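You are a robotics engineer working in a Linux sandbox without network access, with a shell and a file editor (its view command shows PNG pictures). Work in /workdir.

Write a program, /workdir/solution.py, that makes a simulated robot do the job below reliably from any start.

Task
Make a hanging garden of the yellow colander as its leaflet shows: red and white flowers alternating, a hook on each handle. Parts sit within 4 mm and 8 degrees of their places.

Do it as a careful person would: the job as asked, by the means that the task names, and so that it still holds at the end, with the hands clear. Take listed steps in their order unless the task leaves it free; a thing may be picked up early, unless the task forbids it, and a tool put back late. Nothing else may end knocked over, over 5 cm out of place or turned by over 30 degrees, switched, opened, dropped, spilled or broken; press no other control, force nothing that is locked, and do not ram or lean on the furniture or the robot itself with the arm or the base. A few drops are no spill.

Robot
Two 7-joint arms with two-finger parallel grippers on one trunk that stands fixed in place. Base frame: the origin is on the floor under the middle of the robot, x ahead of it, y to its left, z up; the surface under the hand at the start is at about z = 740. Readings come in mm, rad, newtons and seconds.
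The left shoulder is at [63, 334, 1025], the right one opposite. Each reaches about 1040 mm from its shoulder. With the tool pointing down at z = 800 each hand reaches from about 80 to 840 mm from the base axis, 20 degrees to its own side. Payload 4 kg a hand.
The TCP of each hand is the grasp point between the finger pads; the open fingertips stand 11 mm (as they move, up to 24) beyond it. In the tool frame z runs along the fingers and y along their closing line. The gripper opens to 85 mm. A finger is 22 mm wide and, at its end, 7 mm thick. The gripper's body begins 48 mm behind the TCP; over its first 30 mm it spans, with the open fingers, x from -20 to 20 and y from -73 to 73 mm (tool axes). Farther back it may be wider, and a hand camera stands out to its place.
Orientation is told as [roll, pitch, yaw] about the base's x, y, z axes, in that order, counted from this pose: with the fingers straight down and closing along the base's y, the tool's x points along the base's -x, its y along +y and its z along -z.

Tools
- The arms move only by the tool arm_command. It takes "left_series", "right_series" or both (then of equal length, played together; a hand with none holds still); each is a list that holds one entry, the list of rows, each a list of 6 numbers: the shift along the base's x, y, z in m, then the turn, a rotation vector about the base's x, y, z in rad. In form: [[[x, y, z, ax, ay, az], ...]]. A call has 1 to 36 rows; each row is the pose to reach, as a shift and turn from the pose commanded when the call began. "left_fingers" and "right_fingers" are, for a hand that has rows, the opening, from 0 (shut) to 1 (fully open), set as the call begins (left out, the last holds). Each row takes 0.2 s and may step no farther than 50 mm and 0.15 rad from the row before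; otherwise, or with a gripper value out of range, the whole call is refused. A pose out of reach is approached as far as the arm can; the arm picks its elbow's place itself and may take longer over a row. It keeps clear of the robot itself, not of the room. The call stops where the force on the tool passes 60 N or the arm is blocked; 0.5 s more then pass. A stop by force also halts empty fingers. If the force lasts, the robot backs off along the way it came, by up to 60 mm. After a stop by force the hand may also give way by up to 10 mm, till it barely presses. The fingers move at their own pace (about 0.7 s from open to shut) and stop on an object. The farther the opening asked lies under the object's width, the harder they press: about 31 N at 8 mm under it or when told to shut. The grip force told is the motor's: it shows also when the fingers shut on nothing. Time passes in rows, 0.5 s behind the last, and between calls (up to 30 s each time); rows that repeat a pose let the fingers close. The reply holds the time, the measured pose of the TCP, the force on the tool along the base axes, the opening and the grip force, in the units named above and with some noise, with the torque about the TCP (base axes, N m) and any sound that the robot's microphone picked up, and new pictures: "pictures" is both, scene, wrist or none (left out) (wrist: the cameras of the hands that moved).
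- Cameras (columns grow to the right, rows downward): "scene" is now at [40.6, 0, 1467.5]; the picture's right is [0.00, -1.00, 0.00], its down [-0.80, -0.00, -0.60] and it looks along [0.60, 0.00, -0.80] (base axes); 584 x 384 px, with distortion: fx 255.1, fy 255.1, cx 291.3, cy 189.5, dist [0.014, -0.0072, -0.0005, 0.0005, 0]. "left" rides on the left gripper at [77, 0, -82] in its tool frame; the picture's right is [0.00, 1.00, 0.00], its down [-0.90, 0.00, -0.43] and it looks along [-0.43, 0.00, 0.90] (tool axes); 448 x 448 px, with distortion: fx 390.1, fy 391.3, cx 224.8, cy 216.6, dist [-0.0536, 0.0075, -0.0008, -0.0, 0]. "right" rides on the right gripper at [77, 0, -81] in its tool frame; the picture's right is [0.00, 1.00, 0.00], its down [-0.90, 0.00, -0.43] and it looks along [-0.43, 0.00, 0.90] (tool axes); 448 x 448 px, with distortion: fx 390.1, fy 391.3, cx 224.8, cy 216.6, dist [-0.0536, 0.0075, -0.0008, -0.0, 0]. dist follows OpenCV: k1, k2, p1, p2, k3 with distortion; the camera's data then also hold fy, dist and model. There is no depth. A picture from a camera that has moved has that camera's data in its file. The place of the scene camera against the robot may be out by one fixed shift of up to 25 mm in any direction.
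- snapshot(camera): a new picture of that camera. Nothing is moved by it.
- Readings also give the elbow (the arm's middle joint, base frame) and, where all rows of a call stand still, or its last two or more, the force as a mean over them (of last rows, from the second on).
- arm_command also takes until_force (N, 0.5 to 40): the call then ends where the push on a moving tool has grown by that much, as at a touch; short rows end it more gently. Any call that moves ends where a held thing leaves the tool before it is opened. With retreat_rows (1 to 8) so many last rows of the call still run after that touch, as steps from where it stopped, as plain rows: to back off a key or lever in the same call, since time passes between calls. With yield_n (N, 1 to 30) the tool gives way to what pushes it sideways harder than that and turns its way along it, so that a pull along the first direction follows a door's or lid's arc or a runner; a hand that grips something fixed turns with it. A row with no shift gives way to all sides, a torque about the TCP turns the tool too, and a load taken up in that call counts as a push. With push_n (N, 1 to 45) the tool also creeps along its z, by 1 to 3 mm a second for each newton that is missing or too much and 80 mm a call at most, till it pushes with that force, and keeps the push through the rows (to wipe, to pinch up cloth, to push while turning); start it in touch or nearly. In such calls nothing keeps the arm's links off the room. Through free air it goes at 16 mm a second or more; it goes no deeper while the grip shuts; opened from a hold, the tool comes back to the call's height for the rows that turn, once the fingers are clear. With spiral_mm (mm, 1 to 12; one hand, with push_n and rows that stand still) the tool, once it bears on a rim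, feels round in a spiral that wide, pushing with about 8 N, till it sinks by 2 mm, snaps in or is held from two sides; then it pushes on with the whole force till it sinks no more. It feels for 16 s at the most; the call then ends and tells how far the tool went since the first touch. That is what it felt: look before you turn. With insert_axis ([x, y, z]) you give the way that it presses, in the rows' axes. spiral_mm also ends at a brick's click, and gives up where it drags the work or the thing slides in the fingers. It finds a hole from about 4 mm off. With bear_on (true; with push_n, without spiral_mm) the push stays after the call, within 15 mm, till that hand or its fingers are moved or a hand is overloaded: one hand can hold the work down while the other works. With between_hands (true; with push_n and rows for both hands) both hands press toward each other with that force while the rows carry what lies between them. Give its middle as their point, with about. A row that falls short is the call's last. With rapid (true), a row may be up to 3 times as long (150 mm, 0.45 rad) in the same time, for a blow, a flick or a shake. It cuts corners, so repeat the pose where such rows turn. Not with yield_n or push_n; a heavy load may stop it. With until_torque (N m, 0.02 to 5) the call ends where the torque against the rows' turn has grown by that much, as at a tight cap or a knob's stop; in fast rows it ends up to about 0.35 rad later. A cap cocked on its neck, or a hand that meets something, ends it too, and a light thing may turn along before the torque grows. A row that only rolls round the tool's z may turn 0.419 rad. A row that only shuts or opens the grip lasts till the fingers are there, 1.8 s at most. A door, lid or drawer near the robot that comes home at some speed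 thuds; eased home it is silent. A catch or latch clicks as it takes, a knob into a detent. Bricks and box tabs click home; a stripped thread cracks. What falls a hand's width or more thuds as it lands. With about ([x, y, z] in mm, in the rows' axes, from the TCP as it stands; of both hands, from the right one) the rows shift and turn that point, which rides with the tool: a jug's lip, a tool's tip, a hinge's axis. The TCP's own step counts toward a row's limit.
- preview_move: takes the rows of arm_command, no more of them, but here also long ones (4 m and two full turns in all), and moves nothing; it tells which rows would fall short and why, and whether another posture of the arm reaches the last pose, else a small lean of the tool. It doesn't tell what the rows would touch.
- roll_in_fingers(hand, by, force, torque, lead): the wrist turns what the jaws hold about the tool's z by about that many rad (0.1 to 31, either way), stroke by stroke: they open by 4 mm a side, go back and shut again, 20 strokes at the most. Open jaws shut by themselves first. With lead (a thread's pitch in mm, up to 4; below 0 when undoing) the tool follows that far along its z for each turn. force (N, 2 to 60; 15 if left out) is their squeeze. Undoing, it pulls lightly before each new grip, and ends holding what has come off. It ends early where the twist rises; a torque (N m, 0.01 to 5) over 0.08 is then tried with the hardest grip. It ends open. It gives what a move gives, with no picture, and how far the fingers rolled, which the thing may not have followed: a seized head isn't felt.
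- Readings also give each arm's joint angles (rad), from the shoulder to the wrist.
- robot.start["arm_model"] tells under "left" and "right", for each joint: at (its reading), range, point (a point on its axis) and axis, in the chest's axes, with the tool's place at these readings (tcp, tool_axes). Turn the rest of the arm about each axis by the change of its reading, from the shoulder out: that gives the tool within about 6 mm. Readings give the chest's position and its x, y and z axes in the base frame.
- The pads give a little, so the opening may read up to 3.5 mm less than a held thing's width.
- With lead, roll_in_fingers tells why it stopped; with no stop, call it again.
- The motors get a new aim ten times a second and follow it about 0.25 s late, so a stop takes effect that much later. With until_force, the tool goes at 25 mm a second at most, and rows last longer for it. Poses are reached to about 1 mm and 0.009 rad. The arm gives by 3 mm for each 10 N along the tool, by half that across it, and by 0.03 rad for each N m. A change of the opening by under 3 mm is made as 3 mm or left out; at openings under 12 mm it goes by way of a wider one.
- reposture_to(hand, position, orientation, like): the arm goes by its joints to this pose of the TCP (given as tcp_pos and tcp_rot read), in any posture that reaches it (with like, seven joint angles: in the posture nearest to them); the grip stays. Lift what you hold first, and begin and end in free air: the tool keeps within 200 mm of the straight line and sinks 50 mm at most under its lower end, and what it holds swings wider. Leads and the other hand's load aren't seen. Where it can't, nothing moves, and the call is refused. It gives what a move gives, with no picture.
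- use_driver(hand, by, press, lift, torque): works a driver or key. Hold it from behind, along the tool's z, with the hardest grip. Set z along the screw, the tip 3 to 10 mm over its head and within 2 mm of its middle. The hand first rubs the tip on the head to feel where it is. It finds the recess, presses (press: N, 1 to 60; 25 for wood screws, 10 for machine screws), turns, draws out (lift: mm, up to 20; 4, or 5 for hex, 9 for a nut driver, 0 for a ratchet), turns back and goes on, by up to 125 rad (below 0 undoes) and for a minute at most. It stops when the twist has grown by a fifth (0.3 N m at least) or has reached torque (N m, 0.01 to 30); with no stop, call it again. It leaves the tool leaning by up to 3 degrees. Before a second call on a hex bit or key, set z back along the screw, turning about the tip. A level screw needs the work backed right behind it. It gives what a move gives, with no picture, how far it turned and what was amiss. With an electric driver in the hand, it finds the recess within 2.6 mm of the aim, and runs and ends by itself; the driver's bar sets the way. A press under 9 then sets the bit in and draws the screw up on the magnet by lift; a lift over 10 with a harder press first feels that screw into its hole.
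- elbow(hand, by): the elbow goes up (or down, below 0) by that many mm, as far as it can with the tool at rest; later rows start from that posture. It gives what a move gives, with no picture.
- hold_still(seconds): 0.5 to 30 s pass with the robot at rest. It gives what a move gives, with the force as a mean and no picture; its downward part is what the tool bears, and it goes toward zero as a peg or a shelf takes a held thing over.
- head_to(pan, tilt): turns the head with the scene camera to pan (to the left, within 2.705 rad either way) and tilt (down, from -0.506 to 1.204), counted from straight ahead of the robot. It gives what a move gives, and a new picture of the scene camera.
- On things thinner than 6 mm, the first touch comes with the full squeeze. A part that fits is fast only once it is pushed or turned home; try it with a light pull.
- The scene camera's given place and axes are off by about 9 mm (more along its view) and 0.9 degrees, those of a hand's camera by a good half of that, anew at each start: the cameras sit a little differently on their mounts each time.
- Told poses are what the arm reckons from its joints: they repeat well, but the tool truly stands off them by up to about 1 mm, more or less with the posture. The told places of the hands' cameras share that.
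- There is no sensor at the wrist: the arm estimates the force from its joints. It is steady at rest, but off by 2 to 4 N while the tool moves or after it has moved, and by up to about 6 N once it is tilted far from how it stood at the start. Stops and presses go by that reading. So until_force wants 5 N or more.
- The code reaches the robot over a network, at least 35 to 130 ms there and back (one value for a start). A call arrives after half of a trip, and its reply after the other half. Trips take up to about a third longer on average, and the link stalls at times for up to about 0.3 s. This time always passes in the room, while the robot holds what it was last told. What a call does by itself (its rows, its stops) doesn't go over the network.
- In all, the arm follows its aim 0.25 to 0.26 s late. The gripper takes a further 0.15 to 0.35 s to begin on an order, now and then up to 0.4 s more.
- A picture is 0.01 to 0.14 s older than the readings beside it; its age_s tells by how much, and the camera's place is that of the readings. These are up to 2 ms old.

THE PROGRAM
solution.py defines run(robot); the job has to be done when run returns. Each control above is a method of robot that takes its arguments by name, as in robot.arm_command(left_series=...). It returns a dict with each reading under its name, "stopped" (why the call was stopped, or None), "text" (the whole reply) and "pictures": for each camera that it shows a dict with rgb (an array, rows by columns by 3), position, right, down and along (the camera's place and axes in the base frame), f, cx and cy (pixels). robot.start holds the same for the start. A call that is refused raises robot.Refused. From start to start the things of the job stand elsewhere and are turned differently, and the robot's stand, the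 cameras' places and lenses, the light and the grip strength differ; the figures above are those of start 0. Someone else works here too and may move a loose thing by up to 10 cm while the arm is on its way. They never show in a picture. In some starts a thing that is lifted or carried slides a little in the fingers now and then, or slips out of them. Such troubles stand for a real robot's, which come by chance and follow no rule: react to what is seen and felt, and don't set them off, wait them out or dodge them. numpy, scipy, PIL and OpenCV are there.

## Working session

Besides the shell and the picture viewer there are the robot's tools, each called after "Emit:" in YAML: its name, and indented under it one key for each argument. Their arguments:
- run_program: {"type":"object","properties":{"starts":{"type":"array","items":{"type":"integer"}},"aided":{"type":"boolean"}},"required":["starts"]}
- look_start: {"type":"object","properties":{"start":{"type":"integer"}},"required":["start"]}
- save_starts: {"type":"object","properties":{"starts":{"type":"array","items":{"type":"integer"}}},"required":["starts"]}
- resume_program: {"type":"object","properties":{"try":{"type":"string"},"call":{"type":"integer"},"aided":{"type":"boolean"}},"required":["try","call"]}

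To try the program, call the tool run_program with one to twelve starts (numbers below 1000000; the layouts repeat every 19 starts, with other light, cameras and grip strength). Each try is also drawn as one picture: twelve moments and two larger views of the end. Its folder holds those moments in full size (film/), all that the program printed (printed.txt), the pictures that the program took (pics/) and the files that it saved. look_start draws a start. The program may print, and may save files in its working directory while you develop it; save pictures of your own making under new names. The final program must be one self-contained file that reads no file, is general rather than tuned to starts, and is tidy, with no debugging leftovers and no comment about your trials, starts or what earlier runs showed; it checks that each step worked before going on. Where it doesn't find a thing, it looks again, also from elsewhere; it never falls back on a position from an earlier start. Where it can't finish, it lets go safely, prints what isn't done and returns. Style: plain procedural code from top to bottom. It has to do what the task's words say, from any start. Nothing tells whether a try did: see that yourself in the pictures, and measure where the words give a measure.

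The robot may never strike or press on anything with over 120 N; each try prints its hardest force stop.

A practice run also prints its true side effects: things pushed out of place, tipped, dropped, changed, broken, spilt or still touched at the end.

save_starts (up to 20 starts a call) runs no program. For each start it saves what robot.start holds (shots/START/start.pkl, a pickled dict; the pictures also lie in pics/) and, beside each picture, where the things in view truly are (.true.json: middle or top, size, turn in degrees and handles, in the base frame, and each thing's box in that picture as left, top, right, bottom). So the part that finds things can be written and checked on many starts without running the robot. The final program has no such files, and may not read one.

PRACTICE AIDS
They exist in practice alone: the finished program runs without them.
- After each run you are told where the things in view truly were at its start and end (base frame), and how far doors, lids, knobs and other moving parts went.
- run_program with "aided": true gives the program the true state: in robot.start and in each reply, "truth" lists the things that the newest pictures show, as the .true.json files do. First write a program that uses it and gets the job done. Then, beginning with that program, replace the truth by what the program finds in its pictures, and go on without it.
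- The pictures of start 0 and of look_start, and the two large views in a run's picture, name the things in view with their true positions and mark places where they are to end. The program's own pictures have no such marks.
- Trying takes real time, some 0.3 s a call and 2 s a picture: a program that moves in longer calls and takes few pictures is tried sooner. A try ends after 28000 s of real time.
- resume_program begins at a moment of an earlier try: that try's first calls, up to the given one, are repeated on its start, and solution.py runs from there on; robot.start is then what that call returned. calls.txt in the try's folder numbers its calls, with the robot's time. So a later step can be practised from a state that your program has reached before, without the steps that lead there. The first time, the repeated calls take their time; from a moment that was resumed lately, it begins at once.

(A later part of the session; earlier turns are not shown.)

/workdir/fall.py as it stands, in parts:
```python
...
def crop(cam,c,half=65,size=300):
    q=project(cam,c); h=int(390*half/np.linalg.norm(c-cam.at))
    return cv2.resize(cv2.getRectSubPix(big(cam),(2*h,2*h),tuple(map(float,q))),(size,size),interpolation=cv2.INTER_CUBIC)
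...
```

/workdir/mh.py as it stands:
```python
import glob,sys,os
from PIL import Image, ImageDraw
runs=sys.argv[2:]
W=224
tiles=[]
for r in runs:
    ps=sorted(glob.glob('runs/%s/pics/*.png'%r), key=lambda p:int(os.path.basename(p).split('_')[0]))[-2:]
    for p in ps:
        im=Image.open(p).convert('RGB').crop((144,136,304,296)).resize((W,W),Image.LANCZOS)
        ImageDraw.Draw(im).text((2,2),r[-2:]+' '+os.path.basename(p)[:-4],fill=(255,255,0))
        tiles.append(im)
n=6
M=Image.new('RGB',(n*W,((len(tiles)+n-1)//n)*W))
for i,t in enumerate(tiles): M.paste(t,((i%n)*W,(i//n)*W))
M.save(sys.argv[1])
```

Emit:
run_program:
  starts: [119,120,121,122,123,124,125,126,127,128,129,131]

```text
start 119: the program ran to its end; ended at 1057 s after 660 calls; force stops 0; side effects: none; picture: runs/064_start119/film.png
truly, at the start (base frame, mm): yellow colander middle [421.0, -19.0, 805.0], turned -3.0 degrees; blue cup stopper middle [681.0, 296.0, 756.0], turned -110.0 degrees; cork pot disc middle [504.0, 354.0, 751.0], turned 5.0 degrees; clay watering cup middle [624.0, 157.0, 780.0], turned 135.0 degrees; round drain pad middle [865.0, 215.0, 750.0], turned 43.0 degrees; white flower plug middle [647.0, -284.0, 788.0], turned -68.0 degrees; red flower plug middle [601.0, -386.0, 788.0], turned -35.0 degrees; little clay pot middle [519.0, -333.0, 767.0], turned -79.0 degrees; white flower plug middle [489.0, -438.0, 788.0], turned 178.0 degrees; little clay pot middle [913.0, -345.0, 767.0], turned 95.0 degrees; red flower plug middle [666.0, -494.0, 788.0], turned 70.0 degrees; little clay pot middle [601.0, -201.0, 767.0], turned -111.0 degrees; large steel hook middle [756.0, -259.0, 770.0], turned -86.0 degrees; little clay pot middle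 [747.0, -144.0, 767.0], turned -108.0 degrees; red flower plug middle [779.0, -477.0, 788.0], turned -54.0 degrees; little clay pot middle [420.0, -264.0, 767.0], turned -166.0 degrees
truly, at the end (base frame, mm): yellow colander middle [421.0, -19.0, 805.0], turned -3.0 degrees; blue cup stopper middle [421.0, -18.0, 911.0], turned -149.0 degrees; cork pot disc middle [421.0, -17.0, 875.0], turned -63.0 degrees; clay watering cup middle [421.0, -18.0, 864.0], turned 114.0 degrees; white flower plug middle [418.0, -95.0, 882.0], turned 1.0 degrees; red flower plug middle [486.0, -59.0, 882.0], turned 105.0 degrees; little clay pot middle [417.0, -95.0, 857.0], turned 32.0 degrees; white flower plug middle [356.0, 25.0, 882.0], turned 170.0 degrees; little clay pot middle [352.0, -53.0, 857.0], turned 156.0 degrees; red flower plug middle [353.0, -53.0, 882.0], turned 120.0 degrees; little clay pot middle [355.0, 25.0, 857.0], turned -129.0 degrees; large steel hook middle [285.0, -12.0, 845.0], turned 177.0 degrees; little clay pot middle [424.0, 61.0, 857.0], turned -157.0 degrees; red flower plug middle [424.0, 60.0, 882.0], turned 85.0 degrees; little clay pot middle [486.0, -58.0, 857.0], turned 132.0 degrees; little clay pot middle [489.0, 18.0, 857.0], turned 97.0 degrees
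The hanging garden is finished.

start 120: the program ran to its end; ended at 1036 s after 652 calls; force stops 0; side effects: none; picture: runs/064_start120/film.png
truly, at the start (base frame, mm): yellow colander middle [481.0, 99.0, 805.0], turned 115.0 degrees; blue cup stopper middle [704.0, 38.0, 756.0], turned -156.0 degrees; cork pot disc middle [506.0, 450.0, 751.0], turned 100.0 degrees; clay watering cup middle [737.0, 135.0, 780.0], turned 52.0 degrees; round drain pad middle [713.0, 297.0, 750.0], turned 51.0 degrees; white flower plug middle [756.0, -451.0, 788.0], turned -115.0 degrees; red flower plug middle [391.0, -166.0, 788.0], turned 17.0 degrees; little clay pot middle [511.0, -139.0, 767.0], turned -18.0 degrees; white flower plug middle [440.0, -363.0, 788.0], turned 13.0 degrees; little clay pot middle [680.0, -137.0, 767.0], turned -63.0 degrees; red flower plug middle [551.0, -430.0, 788.0], turned 172.0 degrees; little clay pot middle [484.0, -281.0, 767.0], turned 154.0 degrees; large steel hook middle [733.0, -232.0, 770.0], turned -80.0 degrees; little clay pot middle [822.0, -234.0, 767.0], turned 90.0 degrees; red flower plug middle [744.0, -47.0, 788.0], turned -8.0 degrees; little clay pot middle [629.0, -357.0, 767.0], turned 82.0 degrees
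truly, at the end (base frame, mm): yellow colander middle [481.0, 99.0, 805.0], turned 115.0 degrees; blue cup stopper middle [480.0, 98.0, 911.0], turned -138.0 degrees; cork pot disc middle [481.0, 97.0, 875.0], turned 54.0 degrees; clay watering cup middle [481.0, 97.0, 864.0], turned 42.0 degrees; white flower plug middle [490.0, 174.0, 882.0], turned 25.0 degrees; red flower plug middle [473.0, 21.0, 882.0], turned 55.0 degrees; little clay pot middle [544.0, 51.0, 857.0], turned 83.0 degrees; white flower plug middle [411.0, 65.0, 882.0], turned 52.0 degrees; little clay pot middle [552.0, 128.0, 857.0], turned -13.0 degrees; red flower plug middle [553.0, 127.0, 882.0], turned -107.0 degrees; little clay pot middle [418.0, 142.0, 857.0], turned 105.0 degrees; large steel hook middle [539.0, -26.0, 845.0], turned -67.0 degrees; little clay pot middle [489.0, 175.0, 857.0], turned 180.0 degrees; red flower plug middle [419.0, 141.0, 882.0], turned -48.0 degrees; little clay pot middle [473.0, 20.0, 857.0], turned -146.0 degrees; little clay pot middle [410.0, 65.0, 857.0], turned -15.0 degrees
The hanging garden is finished.

start 121: the program ran to its end; ended at 1401 s after 823 calls; force stops 0; side effects: none; picture: runs/064_start121/film.png
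truly, at the start (base frame, mm): yellow colander middle [547.0, 55.0, 805.0], turned -93.0 degrees; cork pot disc middle [490.0, 434.0, 751.0], turned -114.0 degrees; clay watering cup middle [768.0, 336.0, 780.0], turned 55.0 degrees; round drain pad middle [819.0, 502.0, 750.0], turned -61.0 degrees; white flower plug middle [565.0, -351.0, 788.0], turned 18.0 degrees; red flower plug middle [388.0, -291.0, 788.0], turned -176.0 degrees; little clay pot middle [372.0, -155.0, 767.0], turned 156.0 degrees; white flower plug middle [665.0, -511.0, 788.0], turned -90.0 degrees; little clay pot middle [740.0, 22.0, 767.0], turned 65.0 degrees; red flower plug middle [627.0, -256.0, 788.0], turned -140.0 degrees; little clay pot middle [822.0, -319.0, 767.0], turned 43.0 degrees; large steel hook middle [731.0, -266.0, 770.0], turned -104.0 degrees; little clay pot middle [613.0, -162.0, 767.0], turned 91.0 degrees; red flower plug middle [407.0, -452.0, 788.0], turned 122.0 degrees; little clay pot middle [738.0, -147.0, 767.0], turned -103.0 degrees; little clay pot middle [528.0, -175.0, 767.0], turned 152.0 degrees
truly, at the end (base frame, mm): yellow colander middle [547.0, 55.0, 805.0], turned -93.0 degrees; blue cup stopper middle [548.0, 55.0, 911.0], turned -116.0 degrees; cork pot disc middle [547.0, 55.0, 875.0], turned -153.0 degrees; clay watering cup middle [547.0, 55.0, 864.0], turned 25.0 degrees; white flower plug middle [589.0, 120.0, 882.0], turned 26.0 degrees; red flower plug middle [507.0, -10.0, 882.0], turned -165.0 degrees; little clay pot middle [624.0, 51.0, 857.0], turned 125.0 degrees; white flower plug middle [583.0, -13.0, 882.0], turned 29.0 degrees; little clay pot middle [470.0, 59.0, 857.0], turned -25.0 degrees; red flower plug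 middle [511.0, 123.0, 882.0], turned -159.0 degrees; little clay pot middle [582.0, -13.0, 857.0], turned 172.0 degrees; large steel hook middle [540.0, -81.0, 845.0], turned -93.0 degrees; little clay pot middle [511.0, 124.0, 857.0], turned 165.0 degrees; red flower plug middle [625.0, 52.0, 882.0], turned -160.0 degrees; little clay pot middle [589.0, 120.0, 857.0], turned -18.0 degrees; little clay pot middle [506.0, -10.0, 857.0], turned -169.0 degrees
The hanging garden is finished.

start 122: the program ran to its end; ended at 1078 s after 675 calls; force stops 0; side effects: none; picture: runs/064_start122/film.png
truly, at the start (base frame, mm): yellow colander middle [565.0, 89.0, 805.0], turned -92.0 degrees; blue cup stopper middle [753.0, 276.0, 756.0], turned 129.0 degrees; cork pot disc middle [523.0, 411.0, 751.0], turned -21.0 degrees; clay watering cup middle [735.0, 355.0, 780.0], turned 94.0 degrees; round drain pad middle [758.0, 521.0, 750.0], turned -2.0 degrees; white flower plug middle [415.0, -329.0, 788.0], turned -79.0 degrees; red flower plug middle [812.0, -382.0, 788.0], turned 75.0 degrees; little clay pot middle [332.0, -206.0, 767.0], turned -112.0 degrees; white flower plug middle [683.0, -452.0, 788.0], turned -173.0 degrees; little clay pot middle [539.0, -229.0, 767.0], turned -173.0 degrees; red flower plug middle [639.0, -341.0, 788.0], turned -58.0 degrees; little clay pot middle [445.0, -140.0, 767.0], turned -162.0 degrees; large steel hook middle [733.0, -220.0, 770.0], turned -103.0 degrees; little clay pot middle [702.0, -109.0, 767.0], turned 78.0 degrees; red flower plug middle [893.0, -285.0, 788.0], turned -49.0 degrees; little clay pot middle [519.0, -312.0, 767.0], turned 169.0 degrees
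truly, at the end (base frame, mm): yellow colander middle [565.0, 89.0, 805.0], turned -92.0 degrees; blue cup stopper middle [565.0, 90.0, 911.0], turned 98.0 degrees; cork pot disc middle [565.0, 89.0, 875.0], turned -32.0 degrees; clay watering cup middle [565.0, 89.0, 864.0], turned 64.0 degrees; white flower plug middle [488.0, 92.0, 882.0], turned -90.0 degrees; red flower plug middle [642.0, 85.0, 882.0], turned 136.0 degrees; little clay pot middle [524.0, 24.0, 857.0], turned -161.0 degrees; white flower plug middle [607.0, 154.0, 882.0], turned -154.0 degrees; little clay pot middle [601.0, 19.0, 857.0], turned -92.0 degrees; red flower plug middle [529.0, 158.0, 882.0], turned -79.0 degrees; little clay pot middle [529.0, 158.0, 857.0], turned -61.0 degrees; large steel hook middle [559.0, -46.0, 845.0], turned -92.0 degrees; little clay pot middle [607.0, 153.0, 857.0], turned 158.0 degrees; red flower plug middle [524.0, 24.0, 882.0], turned 12.0 degrees; little clay pot middle [487.0, 92.0, 857.0], turned -156.0 degrees; little clay pot middle [642.0, 86.0, 857.0], turned -148.0 degrees
The hanging garden is finished.

start 123: the program ran to its end; ended at 1077 s after 670 calls; force stops 0; side effects: none; picture: runs/064_start123/film.png
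truly, at the start (base frame, mm): yellow colander middle [510.0, -134.0, 805.0], turned 165.0 degrees; blue cup stopper middle [884.0, 152.0, 756.0], turned 153.0 degrees; cork pot disc middle [478.0, 232.0, 751.0], turned -65.0 degrees; clay watering cup middle [828.0, 326.0, 780.0], turned -173.0 degrees; round drain pad middle [707.0, 273.0, 750.0], turned -86.0 degrees; white flower plug middle [694.0, -576.0, 788.0], turned -95.0 degrees; red flower plug middle [497.0, -471.0, 788.0], turned -44.0 degrees; little clay pot middle [837.0, -508.0, 767.0], turned -78.0 degrees; white flower plug middle [592.0, -560.0, 788.0], turned -80.0 degrees; little clay pot middle [639.0, -341.0, 767.0], turned 96.0 degrees; red flower plug middle [416.0, -600.0, 788.0], turned -135.0 degrees; little clay pot middle [387.0, -356.0, 767.0], turned 15.0 degrees; large steel hook middle [734.0, -361.0, 770.0], turned -94.0 degrees; little clay pot middle [726.0, -685.0, 767.0], turned -120.0 degrees; red flower plug middle [689.0, -503.0, 788.0], turned -87.0 degrees; little clay pot middle [607.0, -433.0, 767.0], turned 42.0 degrees
truly, at the end (base frame, mm): yellow colander middle [510.0, -134.0, 805.0], turned 165.0 degrees; blue cup stopper middle [510.0, -135.0, 911.0], turned 114.0 degrees; cork pot disc middle [511.0, -135.0, 875.0], turned -75.0 degrees; clay watering cup middle [511.0, -135.0, 864.0], turned 137.0 degrees; white flower plug middle [493.0, -210.0, 882.0], turned 35.0 degrees; red flower plug middle [531.0, -59.0, 882.0], turned 98.0 degrees; little clay pot middle [436.0, -156.0, 857.0], turned -8.0 degrees; white flower plug middle [457.0, -83.0, 882.0], turned -90.0 degrees; little clay pot middle [531.0, -60.0, 857.0], turned -174.0 degrees; red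 flower plug middle [566.0, -191.0, 882.0], turned -176.0 degrees; little clay pot middle [457.0, -82.0, 857.0], turned -15.0 degrees; little clay pot middle [566.0, -191.0, 857.0], turned -150.0 degrees; red flower plug middle [436.0, -157.0, 882.0], turned -49.0 degrees; little clay pot middle [587.0, -115.0, 857.0], turned 72.0 degrees; little clay pot middle [492.0, -210.0, 857.0], turned -134.0 degrees; white flower plug middle [586.0, -115.0, 882.0], turned 178.0 degrees
The hanging garden is finished.

start 124: the program ran to its end; ended at 1133 s after 700 calls; force stops 0; side effects: none; picture: runs/064_start124/film.png
truly, at the start (base frame, mm): yellow colander middle [525.0, -61.0, 805.0], turned -180.0 degrees; blue cup stopper middle [462.0, 189.0, 756.0], turned -86.0 degrees; cork pot disc middle [811.0, 294.0, 751.0], turned 81.0 degrees; clay watering cup middle [558.0, 404.0, 780.0], turned -52.0 degrees; round drain pad middle [729.0, 50.0, 750.0], turned -70.0 degrees; white flower plug middle [665.0, -608.0, 788.0], turned 140.0 degrees; red flower plug middle [481.0, -244.0, 788.0], turned 99.0 degrees; little clay pot middle [516.0, -629.0, 767.0], turned 93.0 degrees; white flower plug middle [331.0, -315.0, 788.0], turned 147.0 degrees; little clay pot middle [591.0, -236.0, 767.0], turned -113.0 degrees; red flower plug middle [631.0, -400.0, 788.0], turned -105.0 degrees; little clay pot middle [461.0, -510.0, 767.0], turned 141.0 degrees; large steel hook middle [734.0, -283.0, 770.0], turned -103.0 degrees; little clay pot middle [545.0, -374.0, 767.0], turned 66.0 degrees; red flower plug middle [758.0, -542.0, 788.0], turned -103.0 degrees; little clay pot middle [754.0, -626.0, 767.0], turned 1.0 degrees
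truly, at the end (base frame, mm): yellow colander middle [525.0, -61.0, 805.0], turned -180.0 degrees; blue cup stopper middle [527.0, -63.0, 911.0], turned -106.0 degrees; cork pot disc middle [527.0, -62.0, 875.0], turned 60.0 degrees; clay watering cup middle [527.0, -62.0, 864.0], turned -151.0 degrees; white flower plug middle [594.0, -101.0, 882.0], turned 103.0 degrees; red flower plug middle [459.0, -26.0, 882.0], turned 59.0 degrees; little clay pot middle [594.0, -101.0, 857.0], turned 72.0 degrees; white flower plug middle [462.0, -102.0, 882.0], turned 98.0 degrees; little clay pot middle [460.0, -25.0, 857.0], turned 131.0 degrees; red flower plug middle [528.0, -140.0, 882.0], turned -16.0 degrees; little clay pot middle [527.0, -140.0, 857.0], turned -119.0 degrees; large steel hook middle [388.0, -63.0, 845.0], turned -179.0 degrees; little clay pot middle [525.0, 14.0, 857.0], turned -175.0 degrees; red flower plug middle [593.0, -23.0, 882.0], turned -45.0 degrees; little clay pot middle [461.0, -102.0, 857.0], turned 56.0 degrees; little clay pot middle [594.0, -22.0, 857.0], turned -38.0 degrees
The hanging garden is finished.

start 125: the program ran to its end; ended at 1045 s after 658 calls; force stops 0; side effects: none; picture: runs/064_start125/film.png
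truly, at the start (base frame, mm): yellow colander middle [473.0, 114.0, 805.0], turned 175.0 degrees; blue cup stopper middle [759.0, 601.0, 756.0], turned 86.0 degrees; cork pot disc middle [479.0, 402.0, 751.0], turned -12.0 degrees; clay watering cup middle [761.0, 430.0, 780.0], turned -130.0 degrees; round drain pad middle [689.0, 318.0, 750.0], turned 138.0 degrees; white flower plug middle [837.0, -352.0, 788.0], turned 145.0 degrees; red flower plug middle [480.0, -493.0, 788.0], turned -23.0 degrees; little clay pot middle [428.0, -321.0, 767.0], turned 98.0 degrees; white flower plug middle [723.0, -293.0, 788.0], turned 68.0 degrees; little clay pot middle [544.0, -97.0, 767.0], turned -66.0 degrees; red flower plug middle [588.0, -449.0, 788.0], turned -2.0 degrees; little clay pot middle [375.0, -73.0, 767.0], turned -28.0 degrees; large steel hook middle [696.0, -123.0, 770.0], turned -82.0 degrees; little clay pot middle [566.0, -354.0, 767.0], turned 106.0 degrees; red flower plug middle [533.0, -255.0, 788.0], turned -66.0 degrees; little clay pot middle [811.0, -246.0, 767.0], turned -128.0 degrees
truly, at the end (base frame, mm): yellow colander middle [474.0, 114.0, 805.0], turned 175.0 degrees; blue cup stopper middle [475.0, 112.0, 911.0], turned 36.0 degrees; cork pot disc middle [474.0, 113.0, 875.0], turned -65.0 degrees; clay watering cup middle [474.0, 113.0, 864.0], turned -170.0 degrees; white flower plug middle [544.0, 145.0, 882.0], turned -146.0 degrees; red flower plug middle [537.0, 68.0, 882.0], turned 117.0 degrees; little clay pot middle [410.0, 157.0, 857.0], turned 78.0 degrees; white flower plug middle [411.0, 156.0, 882.0], turned 50.0 degrees; little clay pot middle [543.0, 145.0, 857.0], turned -16.0 degrees; red flower plug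 middle [405.0, 80.0, 882.0], turned 39.0 degrees; little clay pot middle [481.0, 189.0, 857.0], turned 102.0 degrees; large steel hook middle [338.0, 125.0, 845.0], turned 176.0 degrees; little clay pot middle [404.0, 80.0, 857.0], turned 175.0 degrees; red flower plug middle [481.0, 190.0, 882.0], turned 55.0 degrees; little clay pot middle [468.0, 35.0, 857.0], turned -59.0 degrees; little clay pot middle [537.0, 68.0, 857.0], turned 145.0 degrees
The hanging garden is finished.

start 126: the program ran to its end; ended at 1122 s after 676 calls; force stops 0; side effects: none; picture: runs/064_start126/film.png
truly, at the start (base frame, mm): yellow colander middle [544.0, -33.0, 805.0], turned -90.0 degrees; blue cup stopper middle [754.0, 174.0, 756.0], turned 9.0 degrees; cork pot disc middle [432.0, 281.0, 751.0], turned 174.0 degrees; clay watering cup middle [735.0, 409.0, 780.0], turned 178.0 degrees; round drain pad middle [753.0, 290.0, 750.0], turned -14.0 degrees; white flower plug middle [889.0, -385.0, 788.0], turned 39.0 degrees; red flower plug middle [393.0, -401.0, 788.0], turned -24.0 degrees; little clay pot middle [370.0, -549.0, 767.0], turned -58.0 degrees; white flower plug middle [482.0, -504.0, 788.0], turned 152.0 degrees; little clay pot middle [669.0, -483.0, 767.0], turned 143.0 degrees; red flower plug middle [718.0, -186.0, 788.0], turned 77.0 degrees; little clay pot middle [455.0, -294.0, 767.0], turned -134.0 degrees; large steel hook middle [759.0, -408.0, 770.0], turned -92.0 degrees; little clay pot middle [651.0, -302.0, 767.0], turned -91.0 degrees; red flower plug middle [680.0, -619.0, 788.0], turned 52.0 degrees; little clay pot middle [486.0, -613.0, 767.0], turned 175.0 degrees
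truly, at the end (base frame, mm): yellow colander middle [544.0, -34.0, 805.0], turned -90.0 degrees; blue cup stopper middle [546.0, -35.0, 911.0], turned 0.0 degrees; cork pot disc middle [545.0, -34.0, 875.0], turned 150.0 degrees; clay watering cup middle [545.0, -34.0, 864.0], turned 129.0 degrees; white flower plug middle [469.0, -34.0, 882.0], turned 28.0 degrees; red flower plug middle [508.0, -100.0, 882.0], turned 15.0 degrees; little clay pot middle [507.0, 32.0, 857.0], turned -68.0 degrees; white flower plug middle [584.0, 33.0, 882.0], turned -169.0 degrees; little clay pot middle [622.0, -34.0, 857.0], turned 133.0 degrees; red flower plug middle [623.0, -34.0, 882.0], turned 27.0 degrees; little clay pot middle [584.0, -101.0, 857.0], turned -34.0 degrees; large steel hook middle [544.0, 102.0, 845.0], turned 90.0 degrees; little clay pot middle [584.0, 34.0, 857.0], turned -31.0 degrees; red flower plug middle [507.0, 33.0, 882.0], turned 42.0 degrees; little clay pot middle [469.0, -34.0, 857.0], turned -125.0 degrees; little clay pot middle [508.0, -100.0, 857.0], turned -42.0 degrees
The hanging garden is finished.

start 127: the program ran to its end; ended at 1244 s after 741 calls; force stops 0; side effects: none; picture: runs/064_start127/film.png
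truly, at the start (base frame, mm): yellow colander middle [588.0, -21.0, 805.0], turned -77.0 degrees; blue cup stopper middle [842.0, 270.0, 756.0], turned -118.0 degrees; cork pot disc middle [557.0, 298.0, 751.0], turned 89.0 degrees; clay watering cup middle [743.0, 300.0, 780.0], turned -100.0 degrees; round drain pad middle [784.0, 441.0, 750.0], turned -36.0 degrees; white flower plug middle [783.0, -515.0, 788.0], turned -173.0 degrees; red flower plug middle [847.0, -341.0, 788.0], turned 18.0 degrees; little clay pot middle [522.0, -541.0, 767.0], turned 171.0 degrees; white flower plug middle [416.0, -454.0, 788.0], turned 146.0 degrees; little clay pot middle [560.0, -292.0, 767.0], turned -91.0 degrees; red flower plug middle [521.0, -411.0, 788.0], turned -25.0 degrees; little clay pot middle [395.0, -338.0, 767.0], turned -99.0 degrees; large steel hook middle [762.0, -318.0, 770.0], turned -90.0 degrees; little clay pot middle [703.0, -234.0, 767.0], turned 174.0 degrees; red flower plug middle [630.0, -372.0, 788.0], turned -88.0 degrees; little clay pot middle [601.0, -527.0, 767.0], turned -90.0 degrees
truly, at the end (base frame, mm): yellow colander middle [588.0, -21.0, 805.0], turned -77.0 degrees; blue cup stopper middle [588.0, -23.0, 911.0], turned -157.0 degrees; cork pot disc middle [589.0, -22.0, 875.0], turned -17.0 degrees; clay watering cup middle [590.0, -22.0, 864.0], turned -161.0 degrees; white flower plug middle [641.0, -79.0, 882.0], turned -85.0 degrees; red flower plug middle [536.0, 33.0, 882.0], turned -15.0 degrees; little clay pot middle [566.0, -97.0, 857.0], turned -109.0 degrees; white flower plug middle [611.0, 53.0, 882.0], turned -85.0 degrees; little clay pot middle [535.0, 34.0, 857.0], turned -121.0 degrees; red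 flower plug middle [665.0, -4.0, 882.0], turned 44.0 degrees; little clay pot middle [642.0, -80.0, 857.0], turned -159.0 degrees; large steel hook middle [619.0, -155.0, 845.0], turned -77.0 degrees; little clay pot middle [611.0, 53.0, 857.0], turned -106.0 degrees; red flower plug middle [567.0, -97.0, 882.0], turned -28.0 degrees; little clay pot middle [665.0, -4.0, 857.0], turned -51.0 degrees; little clay pot middle [513.0, -41.0, 857.0], turned -8.0 degrees
The hanging garden is finished.

start 128: the program ran to its end; ended at 1125 s after 698 calls; force stops 0; side effects: none; picture: runs/064_start128/film.png
truly, at the start (base frame, mm): yellow colander middle [547.0, 21.0, 805.0], turned 157.0 degrees; blue cup stopper middle [746.0, 313.0, 756.0], turned 39.0 degrees; cork pot disc middle [450.0, 348.0, 751.0], turned 105.0 degrees; clay watering cup middle [717.0, 398.0, 780.0], turned 44.0 degrees; round drain pad middle [920.0, 374.0, 750.0], turned -57.0 degrees; white flower plug middle [585.0, -509.0, 788.0], turned -178.0 degrees; red flower plug middle [502.0, -313.0, 788.0], turned -80.0 degrees; little clay pot middle [397.0, -322.0, 767.0], turned 147.0 degrees; white flower plug middle [636.0, -296.0, 788.0], turned -141.0 degrees; little clay pot middle [830.0, -476.0, 767.0], turned -12.0 degrees; red flower plug middle [924.0, -330.0, 788.0], turned -39.0 degrees; little clay pot middle [493.0, -197.0, 767.0], turned -102.0 degrees; large steel hook middle [769.0, -281.0, 770.0], turned -96.0 degrees; little clay pot middle [684.0, -214.0, 767.0], turned -88.0 degrees; red flower plug middle [494.0, -462.0, 788.0], turned 28.0 degrees; little clay pot middle [383.0, -427.0, 767.0], turned -97.0 degrees
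truly, at the end (base frame, mm): yellow colander middle [544.0, 23.0, 805.0], turned 157.0 degrees; blue cup stopper middle [544.0, 24.0, 911.0], turned 9.0 degrees; cork pot disc middle [543.0, 23.0, 875.0], turned 97.0 degrees; clay watering cup middle [543.0, 23.0, 864.0], turned 4.0 degrees; white flower plug middle [621.0, 33.0, 882.0], turned -108.0 degrees; red flower plug middle [575.0, 95.0, 882.0], turned 33.0 degrees; little clay pot middle [590.0, -38.0, 857.0], turned -103.0 degrees; white flower plug middle [513.0, -47.0, 882.0], turned -91.0 degrees; little clay pot middle [620.0, 32.0, 857.0], turned 9.0 degrees; red flower plug middle [468.0, 14.0, 882.0], turned -31.0 degrees; little clay pot middle [574.0, 94.0, 857.0], turned -21.0 degrees; large steel hook middle [418.0, 78.0, 845.0], turned 156.0 degrees; little clay pot middle [513.0, -48.0, 857.0], turned -68.0 degrees; red flower plug middle [590.0, -37.0, 882.0], turned 156.0 degrees; little clay pot middle [497.0, 85.0, 857.0], turned -116.0 degrees; little clay pot middle [468.0, 14.0, 857.0], turned -127.0 degrees
The hanging garden is finished.

start 129: the program ran to its end; ended at 1442 s after 841 calls; force stops 0; side effects: none; picture: runs/064_start129/film.png
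truly, at the start (base frame, mm): yellow colander middle [528.0, -10.0, 805.0], turned -178.0 degrees; blue cup stopper middle [647.0, 284.0, 756.0], turned -152.0 degrees; cork pot disc middle [432.0, 315.0, 751.0], turned 65.0 degrees; clay watering cup middle [740.0, 301.0, 780.0], turned -18.0 degrees; round drain pad middle [771.0, 441.0, 750.0], turned 166.0 degrees; white flower plug middle [849.0, -383.0, 788.0], turned -64.0 degrees; red flower plug middle [391.0, -256.0, 788.0], turned -177.0 degrees; little clay pot middle [546.0, -338.0, 767.0], turned -111.0 degrees; white flower plug middle [306.0, -242.0, 788.0], turned -157.0 degrees; little clay pot middle [552.0, -192.0, 767.0], turned -67.0 degrees; red flower plug middle [601.0, -520.0, 788.0], turned -28.0 degrees; little clay pot middle [631.0, -384.0, 767.0], turned -1.0 degrees; large steel hook middle [783.0, -319.0, 770.0], turned -93.0 degrees; little clay pot middle [542.0, -422.0, 767.0], turned 86.0 degrees; red flower plug middle [650.0, -248.0, 788.0], turned -145.0 degrees; little clay pot middle [313.0, -440.0, 767.0], turned -116.0 degrees
truly, at the end (base frame, mm): yellow colander middle [528.0, -10.0, 805.0], turned -178.0 degrees; blue cup stopper middle [530.0, -11.0, 911.0], turned 167.0 degrees; cork pot disc middle [529.0, -10.0, 875.0], turned 1.0 degrees; clay watering cup middle [530.0, -11.0, 864.0], turned -59.0 degrees; white flower plug middle [526.0, 67.0, 882.0], turned 55.0 degrees; red flower plug middle [531.0, -89.0, 882.0], turned -78.0 degrees; little clay pot middle [532.0, -88.0, 857.0], turned -22.0 degrees; white flower plug middle [464.0, -52.0, 882.0], turned -57.0 degrees; little clay pot middle [597.0, -48.0, 857.0], turned -167.0 degrees; red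 flower plug middle [596.0, 30.0, 882.0], turned 21.0 degrees; little clay pot middle [527.0, 67.0, 857.0], turned 118.0 degrees; large steel hook middle [391.0, -14.0, 846.0], turned -180.0 degrees; little clay pot middle [461.0, 26.0, 857.0], turned 115.0 degrees; red flower plug middle [462.0, 25.0, 882.0], turned -166.0 degrees; little clay pot middle [463.0, -51.0, 857.0], turned 14.0 degrees; little clay pot middle [596.0, 31.0, 857.0], turned 3.0 degrees
The hanging garden is finished.

start 131: the program ran to its end; ended at 1195 s after 726 calls; force stops 0; side effects: none; picture: runs/064_start131/film.png
truly, at the start (base frame, mm): yellow colander middle [439.0, -29.0, 805.0], turned 178.0 degrees; blue cup stopper middle [697.0, 15.0, 756.0], turned -13.0 degrees; cork pot disc middle [514.0, 320.0, 751.0], turned 124.0 degrees; clay watering cup middle [815.0, 321.0, 780.0], turned 21.0 degrees; round drain pad middle [824.0, 414.0, 750.0], turned 39.0 degrees; white flower plug middle [833.0, -498.0, 788.0], turned 7.0 degrees; red flower plug middle [403.0, -467.0, 788.0], turned -116.0 degrees; little clay pot middle [551.0, -230.0, 767.0], turned -66.0 degrees; white flower plug middle [479.0, -538.0, 788.0], turned 170.0 degrees; little clay pot middle [561.0, -421.0, 767.0], turned -22.0 degrees; red flower plug middle [646.0, -445.0, 788.0], turned -155.0 degrees; little clay pot middle [451.0, -223.0, 767.0], turned -2.0 degrees; large steel hook middle [763.0, -307.0, 770.0], turned -101.0 degrees; little clay pot middle [888.0, -334.0, 767.0], turned -33.0 degrees; red flower plug middle [432.0, -363.0, 788.0], turned -68.0 degrees; little clay pot middle [644.0, -84.0, 767.0], turned -71.0 degrees
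truly, at the end (base frame, mm): yellow colander middle [439.0, -29.0, 805.0], turned 178.0 degrees; blue cup stopper middle [442.0, -29.0, 911.0], turned -2.0 degrees; cork pot disc middle [440.0, -29.0, 875.0], turned 57.0 degrees; clay watering cup middle [441.0, -29.0, 864.0], turned -14.0 degrees; white flower plug middle [510.0, 7.0, 882.0], turned 86.0 degrees; red flower plug middle [506.0, -70.0, 882.0], turned 32.0 degrees; little clay pot middle [509.0, 6.0, 857.0], turned -45.0 degrees; white flower plug middle [375.0, 12.0, 882.0], turned -142.0 degrees; little clay pot middle [444.0, 48.0, 857.0], turned 87.0 degrees; red flower plug middle [444.0, 48.0, 882.0], turned -15.0 degrees; little clay pot middle [375.0, 13.0, 857.0], turned -61.0 degrees; large steel hook middle [304.0, -25.0, 845.0], turned 178.0 degrees; little clay pot middle [438.0, -106.0, 857.0], turned 8.0 degrees; red flower plug middle [373.0, -64.0, 882.0], turned -28.0 degrees; little clay pot middle [373.0, -64.0, 857.0], turned -132.0 degrees; little clay pot middle [505.0, -71.0, 857.0], turned 116.0 degrees
The hanging garden is finished.
```

```bash
cd /workdir && cmp solution.py final_064.py && echo same && R=$(for s in 119 120 121 122 123 124 125 126 127 128 129 131; do echo 064_start$s; done) && python mh.py /tmp/h.png $R && ls runs/064_start121/film && cat runs/064_start121/printed.txt && python - <<'EOF'
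from PIL import Image, ImageDraw
import glob
S=[119,120,121,122,123,124,125,126,127,128,129,131]
W=Image.new('RGB',(4*400,3*300))
for i,s in enumerate(S):
    f=sorted(glob.glob(f'runs/064_start{s}/film/*'))
    f=[x for x in f if x.endswith(('png','jpg'))][-1]
    im=Image.open(f).convert('RGB'); w,h=im.size
    im=im.crop((int(w*0.27),int(h*0.22),int(w*0.73),int(h*0.22+w*0.345))).resize((400,300),Image.LANCZOS)
    ImageDraw.Draw(im).text((3,3),f'{s} {f.split("/")[-1]}',fill=(255,255,0)); W.paste(im,(i%4*400,i//4*300))
W.save('/tmp/e.png')
EOF
```

```text
same
00_0s.png
01_41s.png
02_102s.png
03_152s.png
04_214s.png
05_338s.png
06_468s.png
07_717s.png
08_837s.png
09_984s.png
10_1215s.png
11_1401s.png
The hanging garden is finished.
```

View /tmp/h.png

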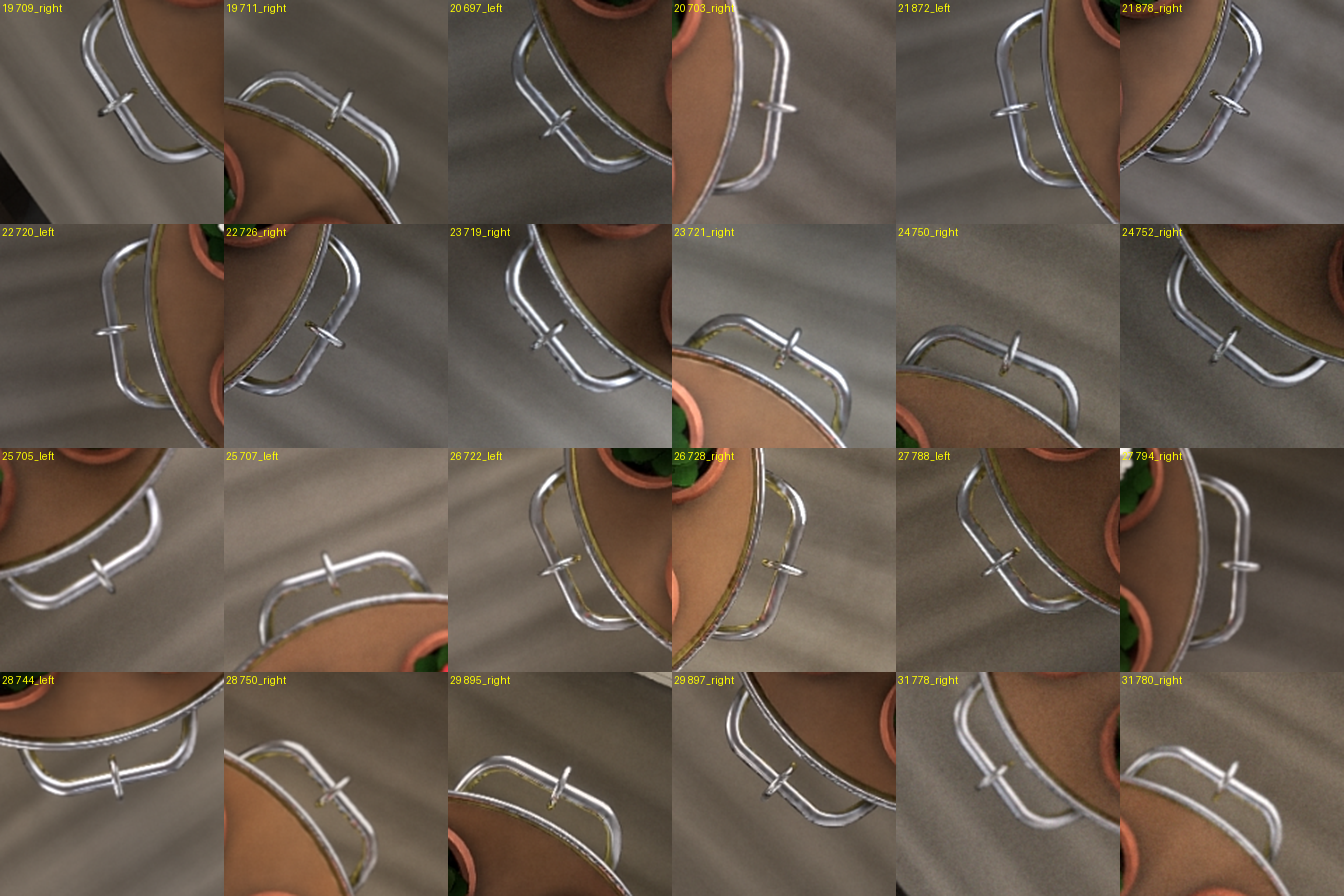

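View /tmp/e.png

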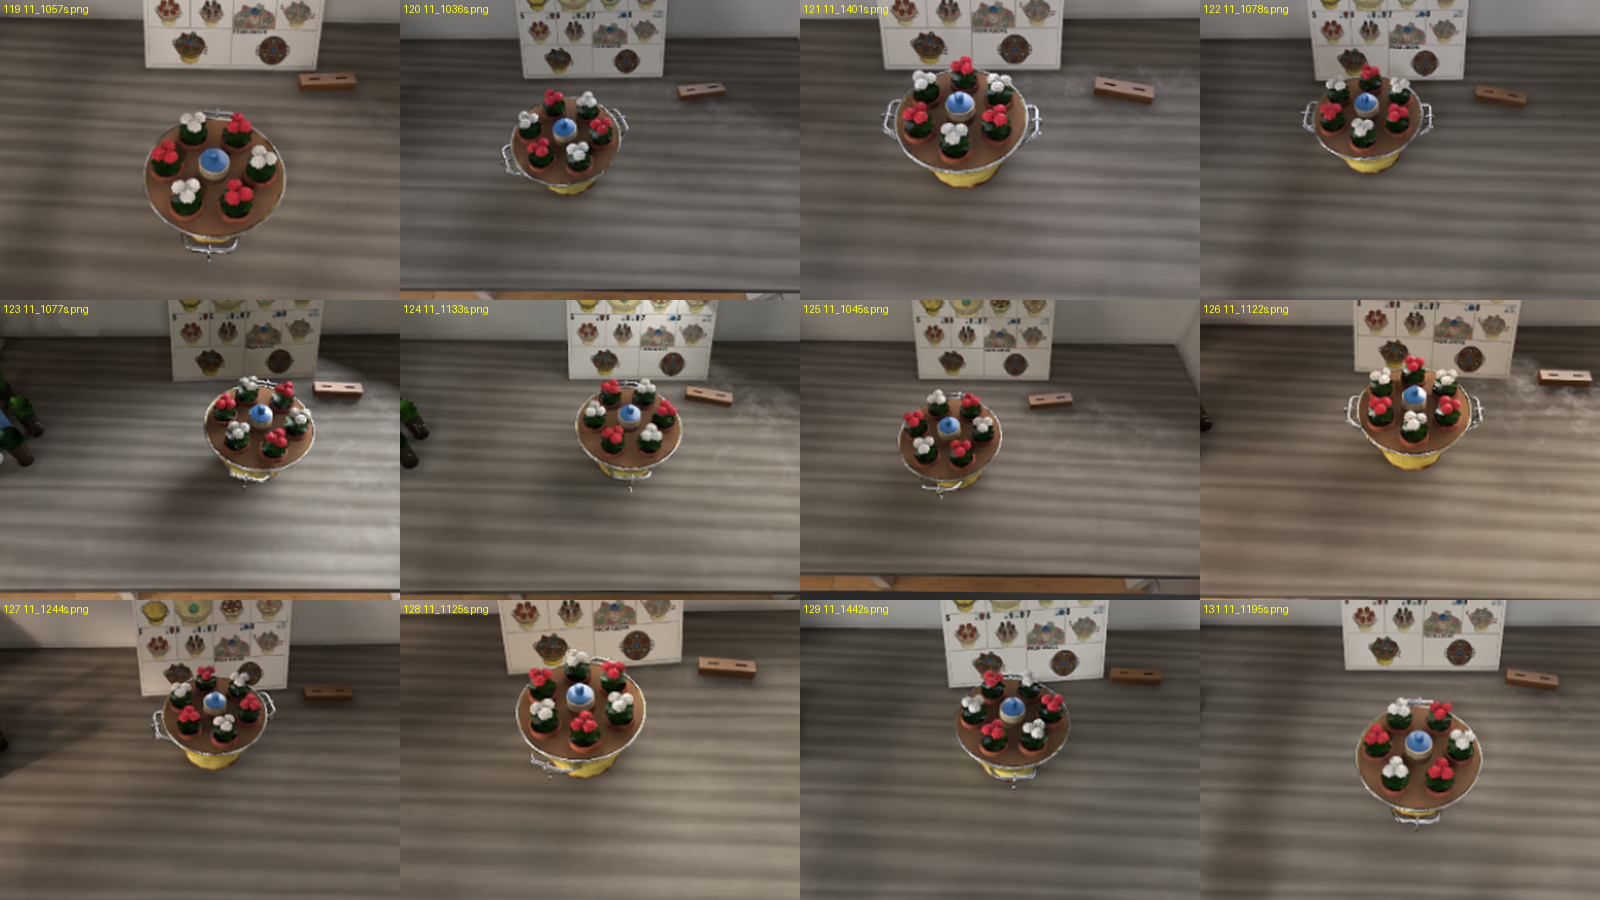

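```bash
cd /workdir && grep -n "^HOLES" solution.py && python - <<'EOF'
import numpy as np
D={119:((421,-19,-3),[(421,-18),(421,-17),(421,-18)],[(418,-95),(486,-59),(417,-95),(356,25),(352,-53),(353,-53),(355,25),(424,61),(424,60),(486,-58),(489,18)],(285,-12)),
120:((481,99,115),[(480,98),(481,97),(481,97)],[(490,174),(473,21),(544,51),(411,65),(552,128),(553,127),(418,142),(489,175),(419,141),(473,20),(410,65)],(539,-26)),
121:((547,55,-93),[(548,55),(547,55),(547,55)],[(589,120),(507,-10),(624,51),(583,-13),(470,59),(511,123),(582,-13),(511,124),(625,52),(589,120),(506,-10)],(540,-81)),
122:((565,89,-92),[(565,90),(565,89),(565,89)],[(488,92),(642,85),(524,24),(607,154),(601,19),(529,158),(607,153),(487,92),(642,86)],(559,-46)),
123:((510,-134,165),[(510,-135),(511,-135),(511,-135)],[(493,-210),(531,-59),(436,-156),(457,-83),(531,-60),(566,-191),(457,-82),(436,-157),(587,-115),(492,-210),(586,-115)],None),
124:((525,-61,-180),[(527,-63),(527,-62),(527,-62)],[(594,-101),(459,-26),(462,-102),(460,-25),(528,-140),(527,-140),(525,14),(593,-23),(461,-102),(594,-22)],(388,-63)),
125:((474,114,175),[(475,112),(474,113),(474,113)],[(544,145),(537,68),(410,157),(411,156),(543,145),(405,80),(481,189),(404,80),(481,190),(468,35)],(338,125)),
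126:((544,-34,-90),[(546,-35),(545,-34),(545,-34)],[(469,-34),(508,-100),(507,32),(584,33),(622,-34),(623,-34),(584,-101),(584,34),(507,33)],(544,102)),
127:((588,-21,-77),[(588,-23),(589,-22),(590,-22)],[(641,-79),(536,33),(566,-97),(611,53),(535,34),(665,-4),(642,-80),(567,-97),(513,-41)],(619,-155)),
128:((544,23,157),[(544,24),(543,23),(543,23)],[(621,33),(575,95),(590,-38),(513,-47),(620,32),(468,14),(574,94),(513,-48),(590,-37),(497,85)],(418,78)),
129:((528,-10,-178),[(530,-11),(529,-10),(530,-11)],[(526,67),(531,-89),(532,-88),(464,-52),(597,-48),(596,30),(527,67),(461,26),(462,25),(463,-51),(596,31)],(391,-14)),
131:((439,-29,178),[(442,-29),(440,-29),(441,-29)],[(510,7),(506,-70),(509,6),(375,12),(444,48),(375,13),(438,-106),(373,-64),(505,-71)],(304,-25))}
for s,((x,y,a),mid,ringp,h) in D.items():
    c=complex(x,y); r=np.exp(1j*np.radians(a))
    holes=c+77.5*r*np.exp(1j*np.radians(30+60*np.arange(6)))
    print(s,'centre parts %.1f'%max(abs(complex(*p)-c) for p in mid),'pots/flowers %.1f'%max(np.abs(holes-complex(*p)).min() for p in ringp),'hook',h and '%.1f'%min(abs(c+k*136*r-complex(*h)) for k in (1,-1)))
EOF
python - <<'EOF'
from PIL import Image, ImageDraw
import glob
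for s in (121,129,127,131):
    F=sorted(glob.glob(f'/workdir/runs/064_start{s}/pics/*.png'),key=lambda f:int(f.split('/')[-1].split('_')[0]))
    F=F[30:]; n=18; z=88
    W=Image.new('RGB',(n*z,(len(F)+n-1)//n*z))
    for i,f in enumerate(F):
        im=Image.open(f).convert('RGB').resize((z,z),Image.LANCZOS); ImageDraw.Draw(im).text((1,1),f.split('/')[-1].split('_')[0],fill=(255,255,0)); W.paste(im,(i%n*z,i//n*z))
    W.save(f'/tmp/all{s}.png'); print(s,len(F),W.size)
EOF
```

```text
544:HOLES = np.array([77.5 * level(np.pi / 6 + k * np.pi / 3) for k in range(6)])
119 centre parts 2.0 pots/flowers 3.2 hook 0.2
120 centre parts 2.0 pots/flowers 5.1 hook 1.8
121 centre parts 1.0 pots/flowers 2.2 hook 0.2
122 centre parts 1.0 pots/flowers 2.0 hook 1.6
123 centre parts 1.4 pots/flowers 4.2 hook None
124 centre parts 2.8 pots/flowers 4.7 hook 2.2
125 centre parts 2.2 pots/flowers 2.5 hook 1.0
126 centre parts 2.2 pots/flowers 3.0 hook 0.0
127 centre parts 2.2 pots/flowers 2.8 hook 1.5
128 centre parts 1.0 pots/flowers 2.0 hook 2.0
129 centre parts 2.2 pots/flowers 2.8 hook 1.3
131 centre parts 3.0 pots/flowers 2.8 hook 1.2
121 136 (1584, 704)
129 111 (1584, 616)
127 117 (1584, 616)
131 120 (1584, 616)
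```

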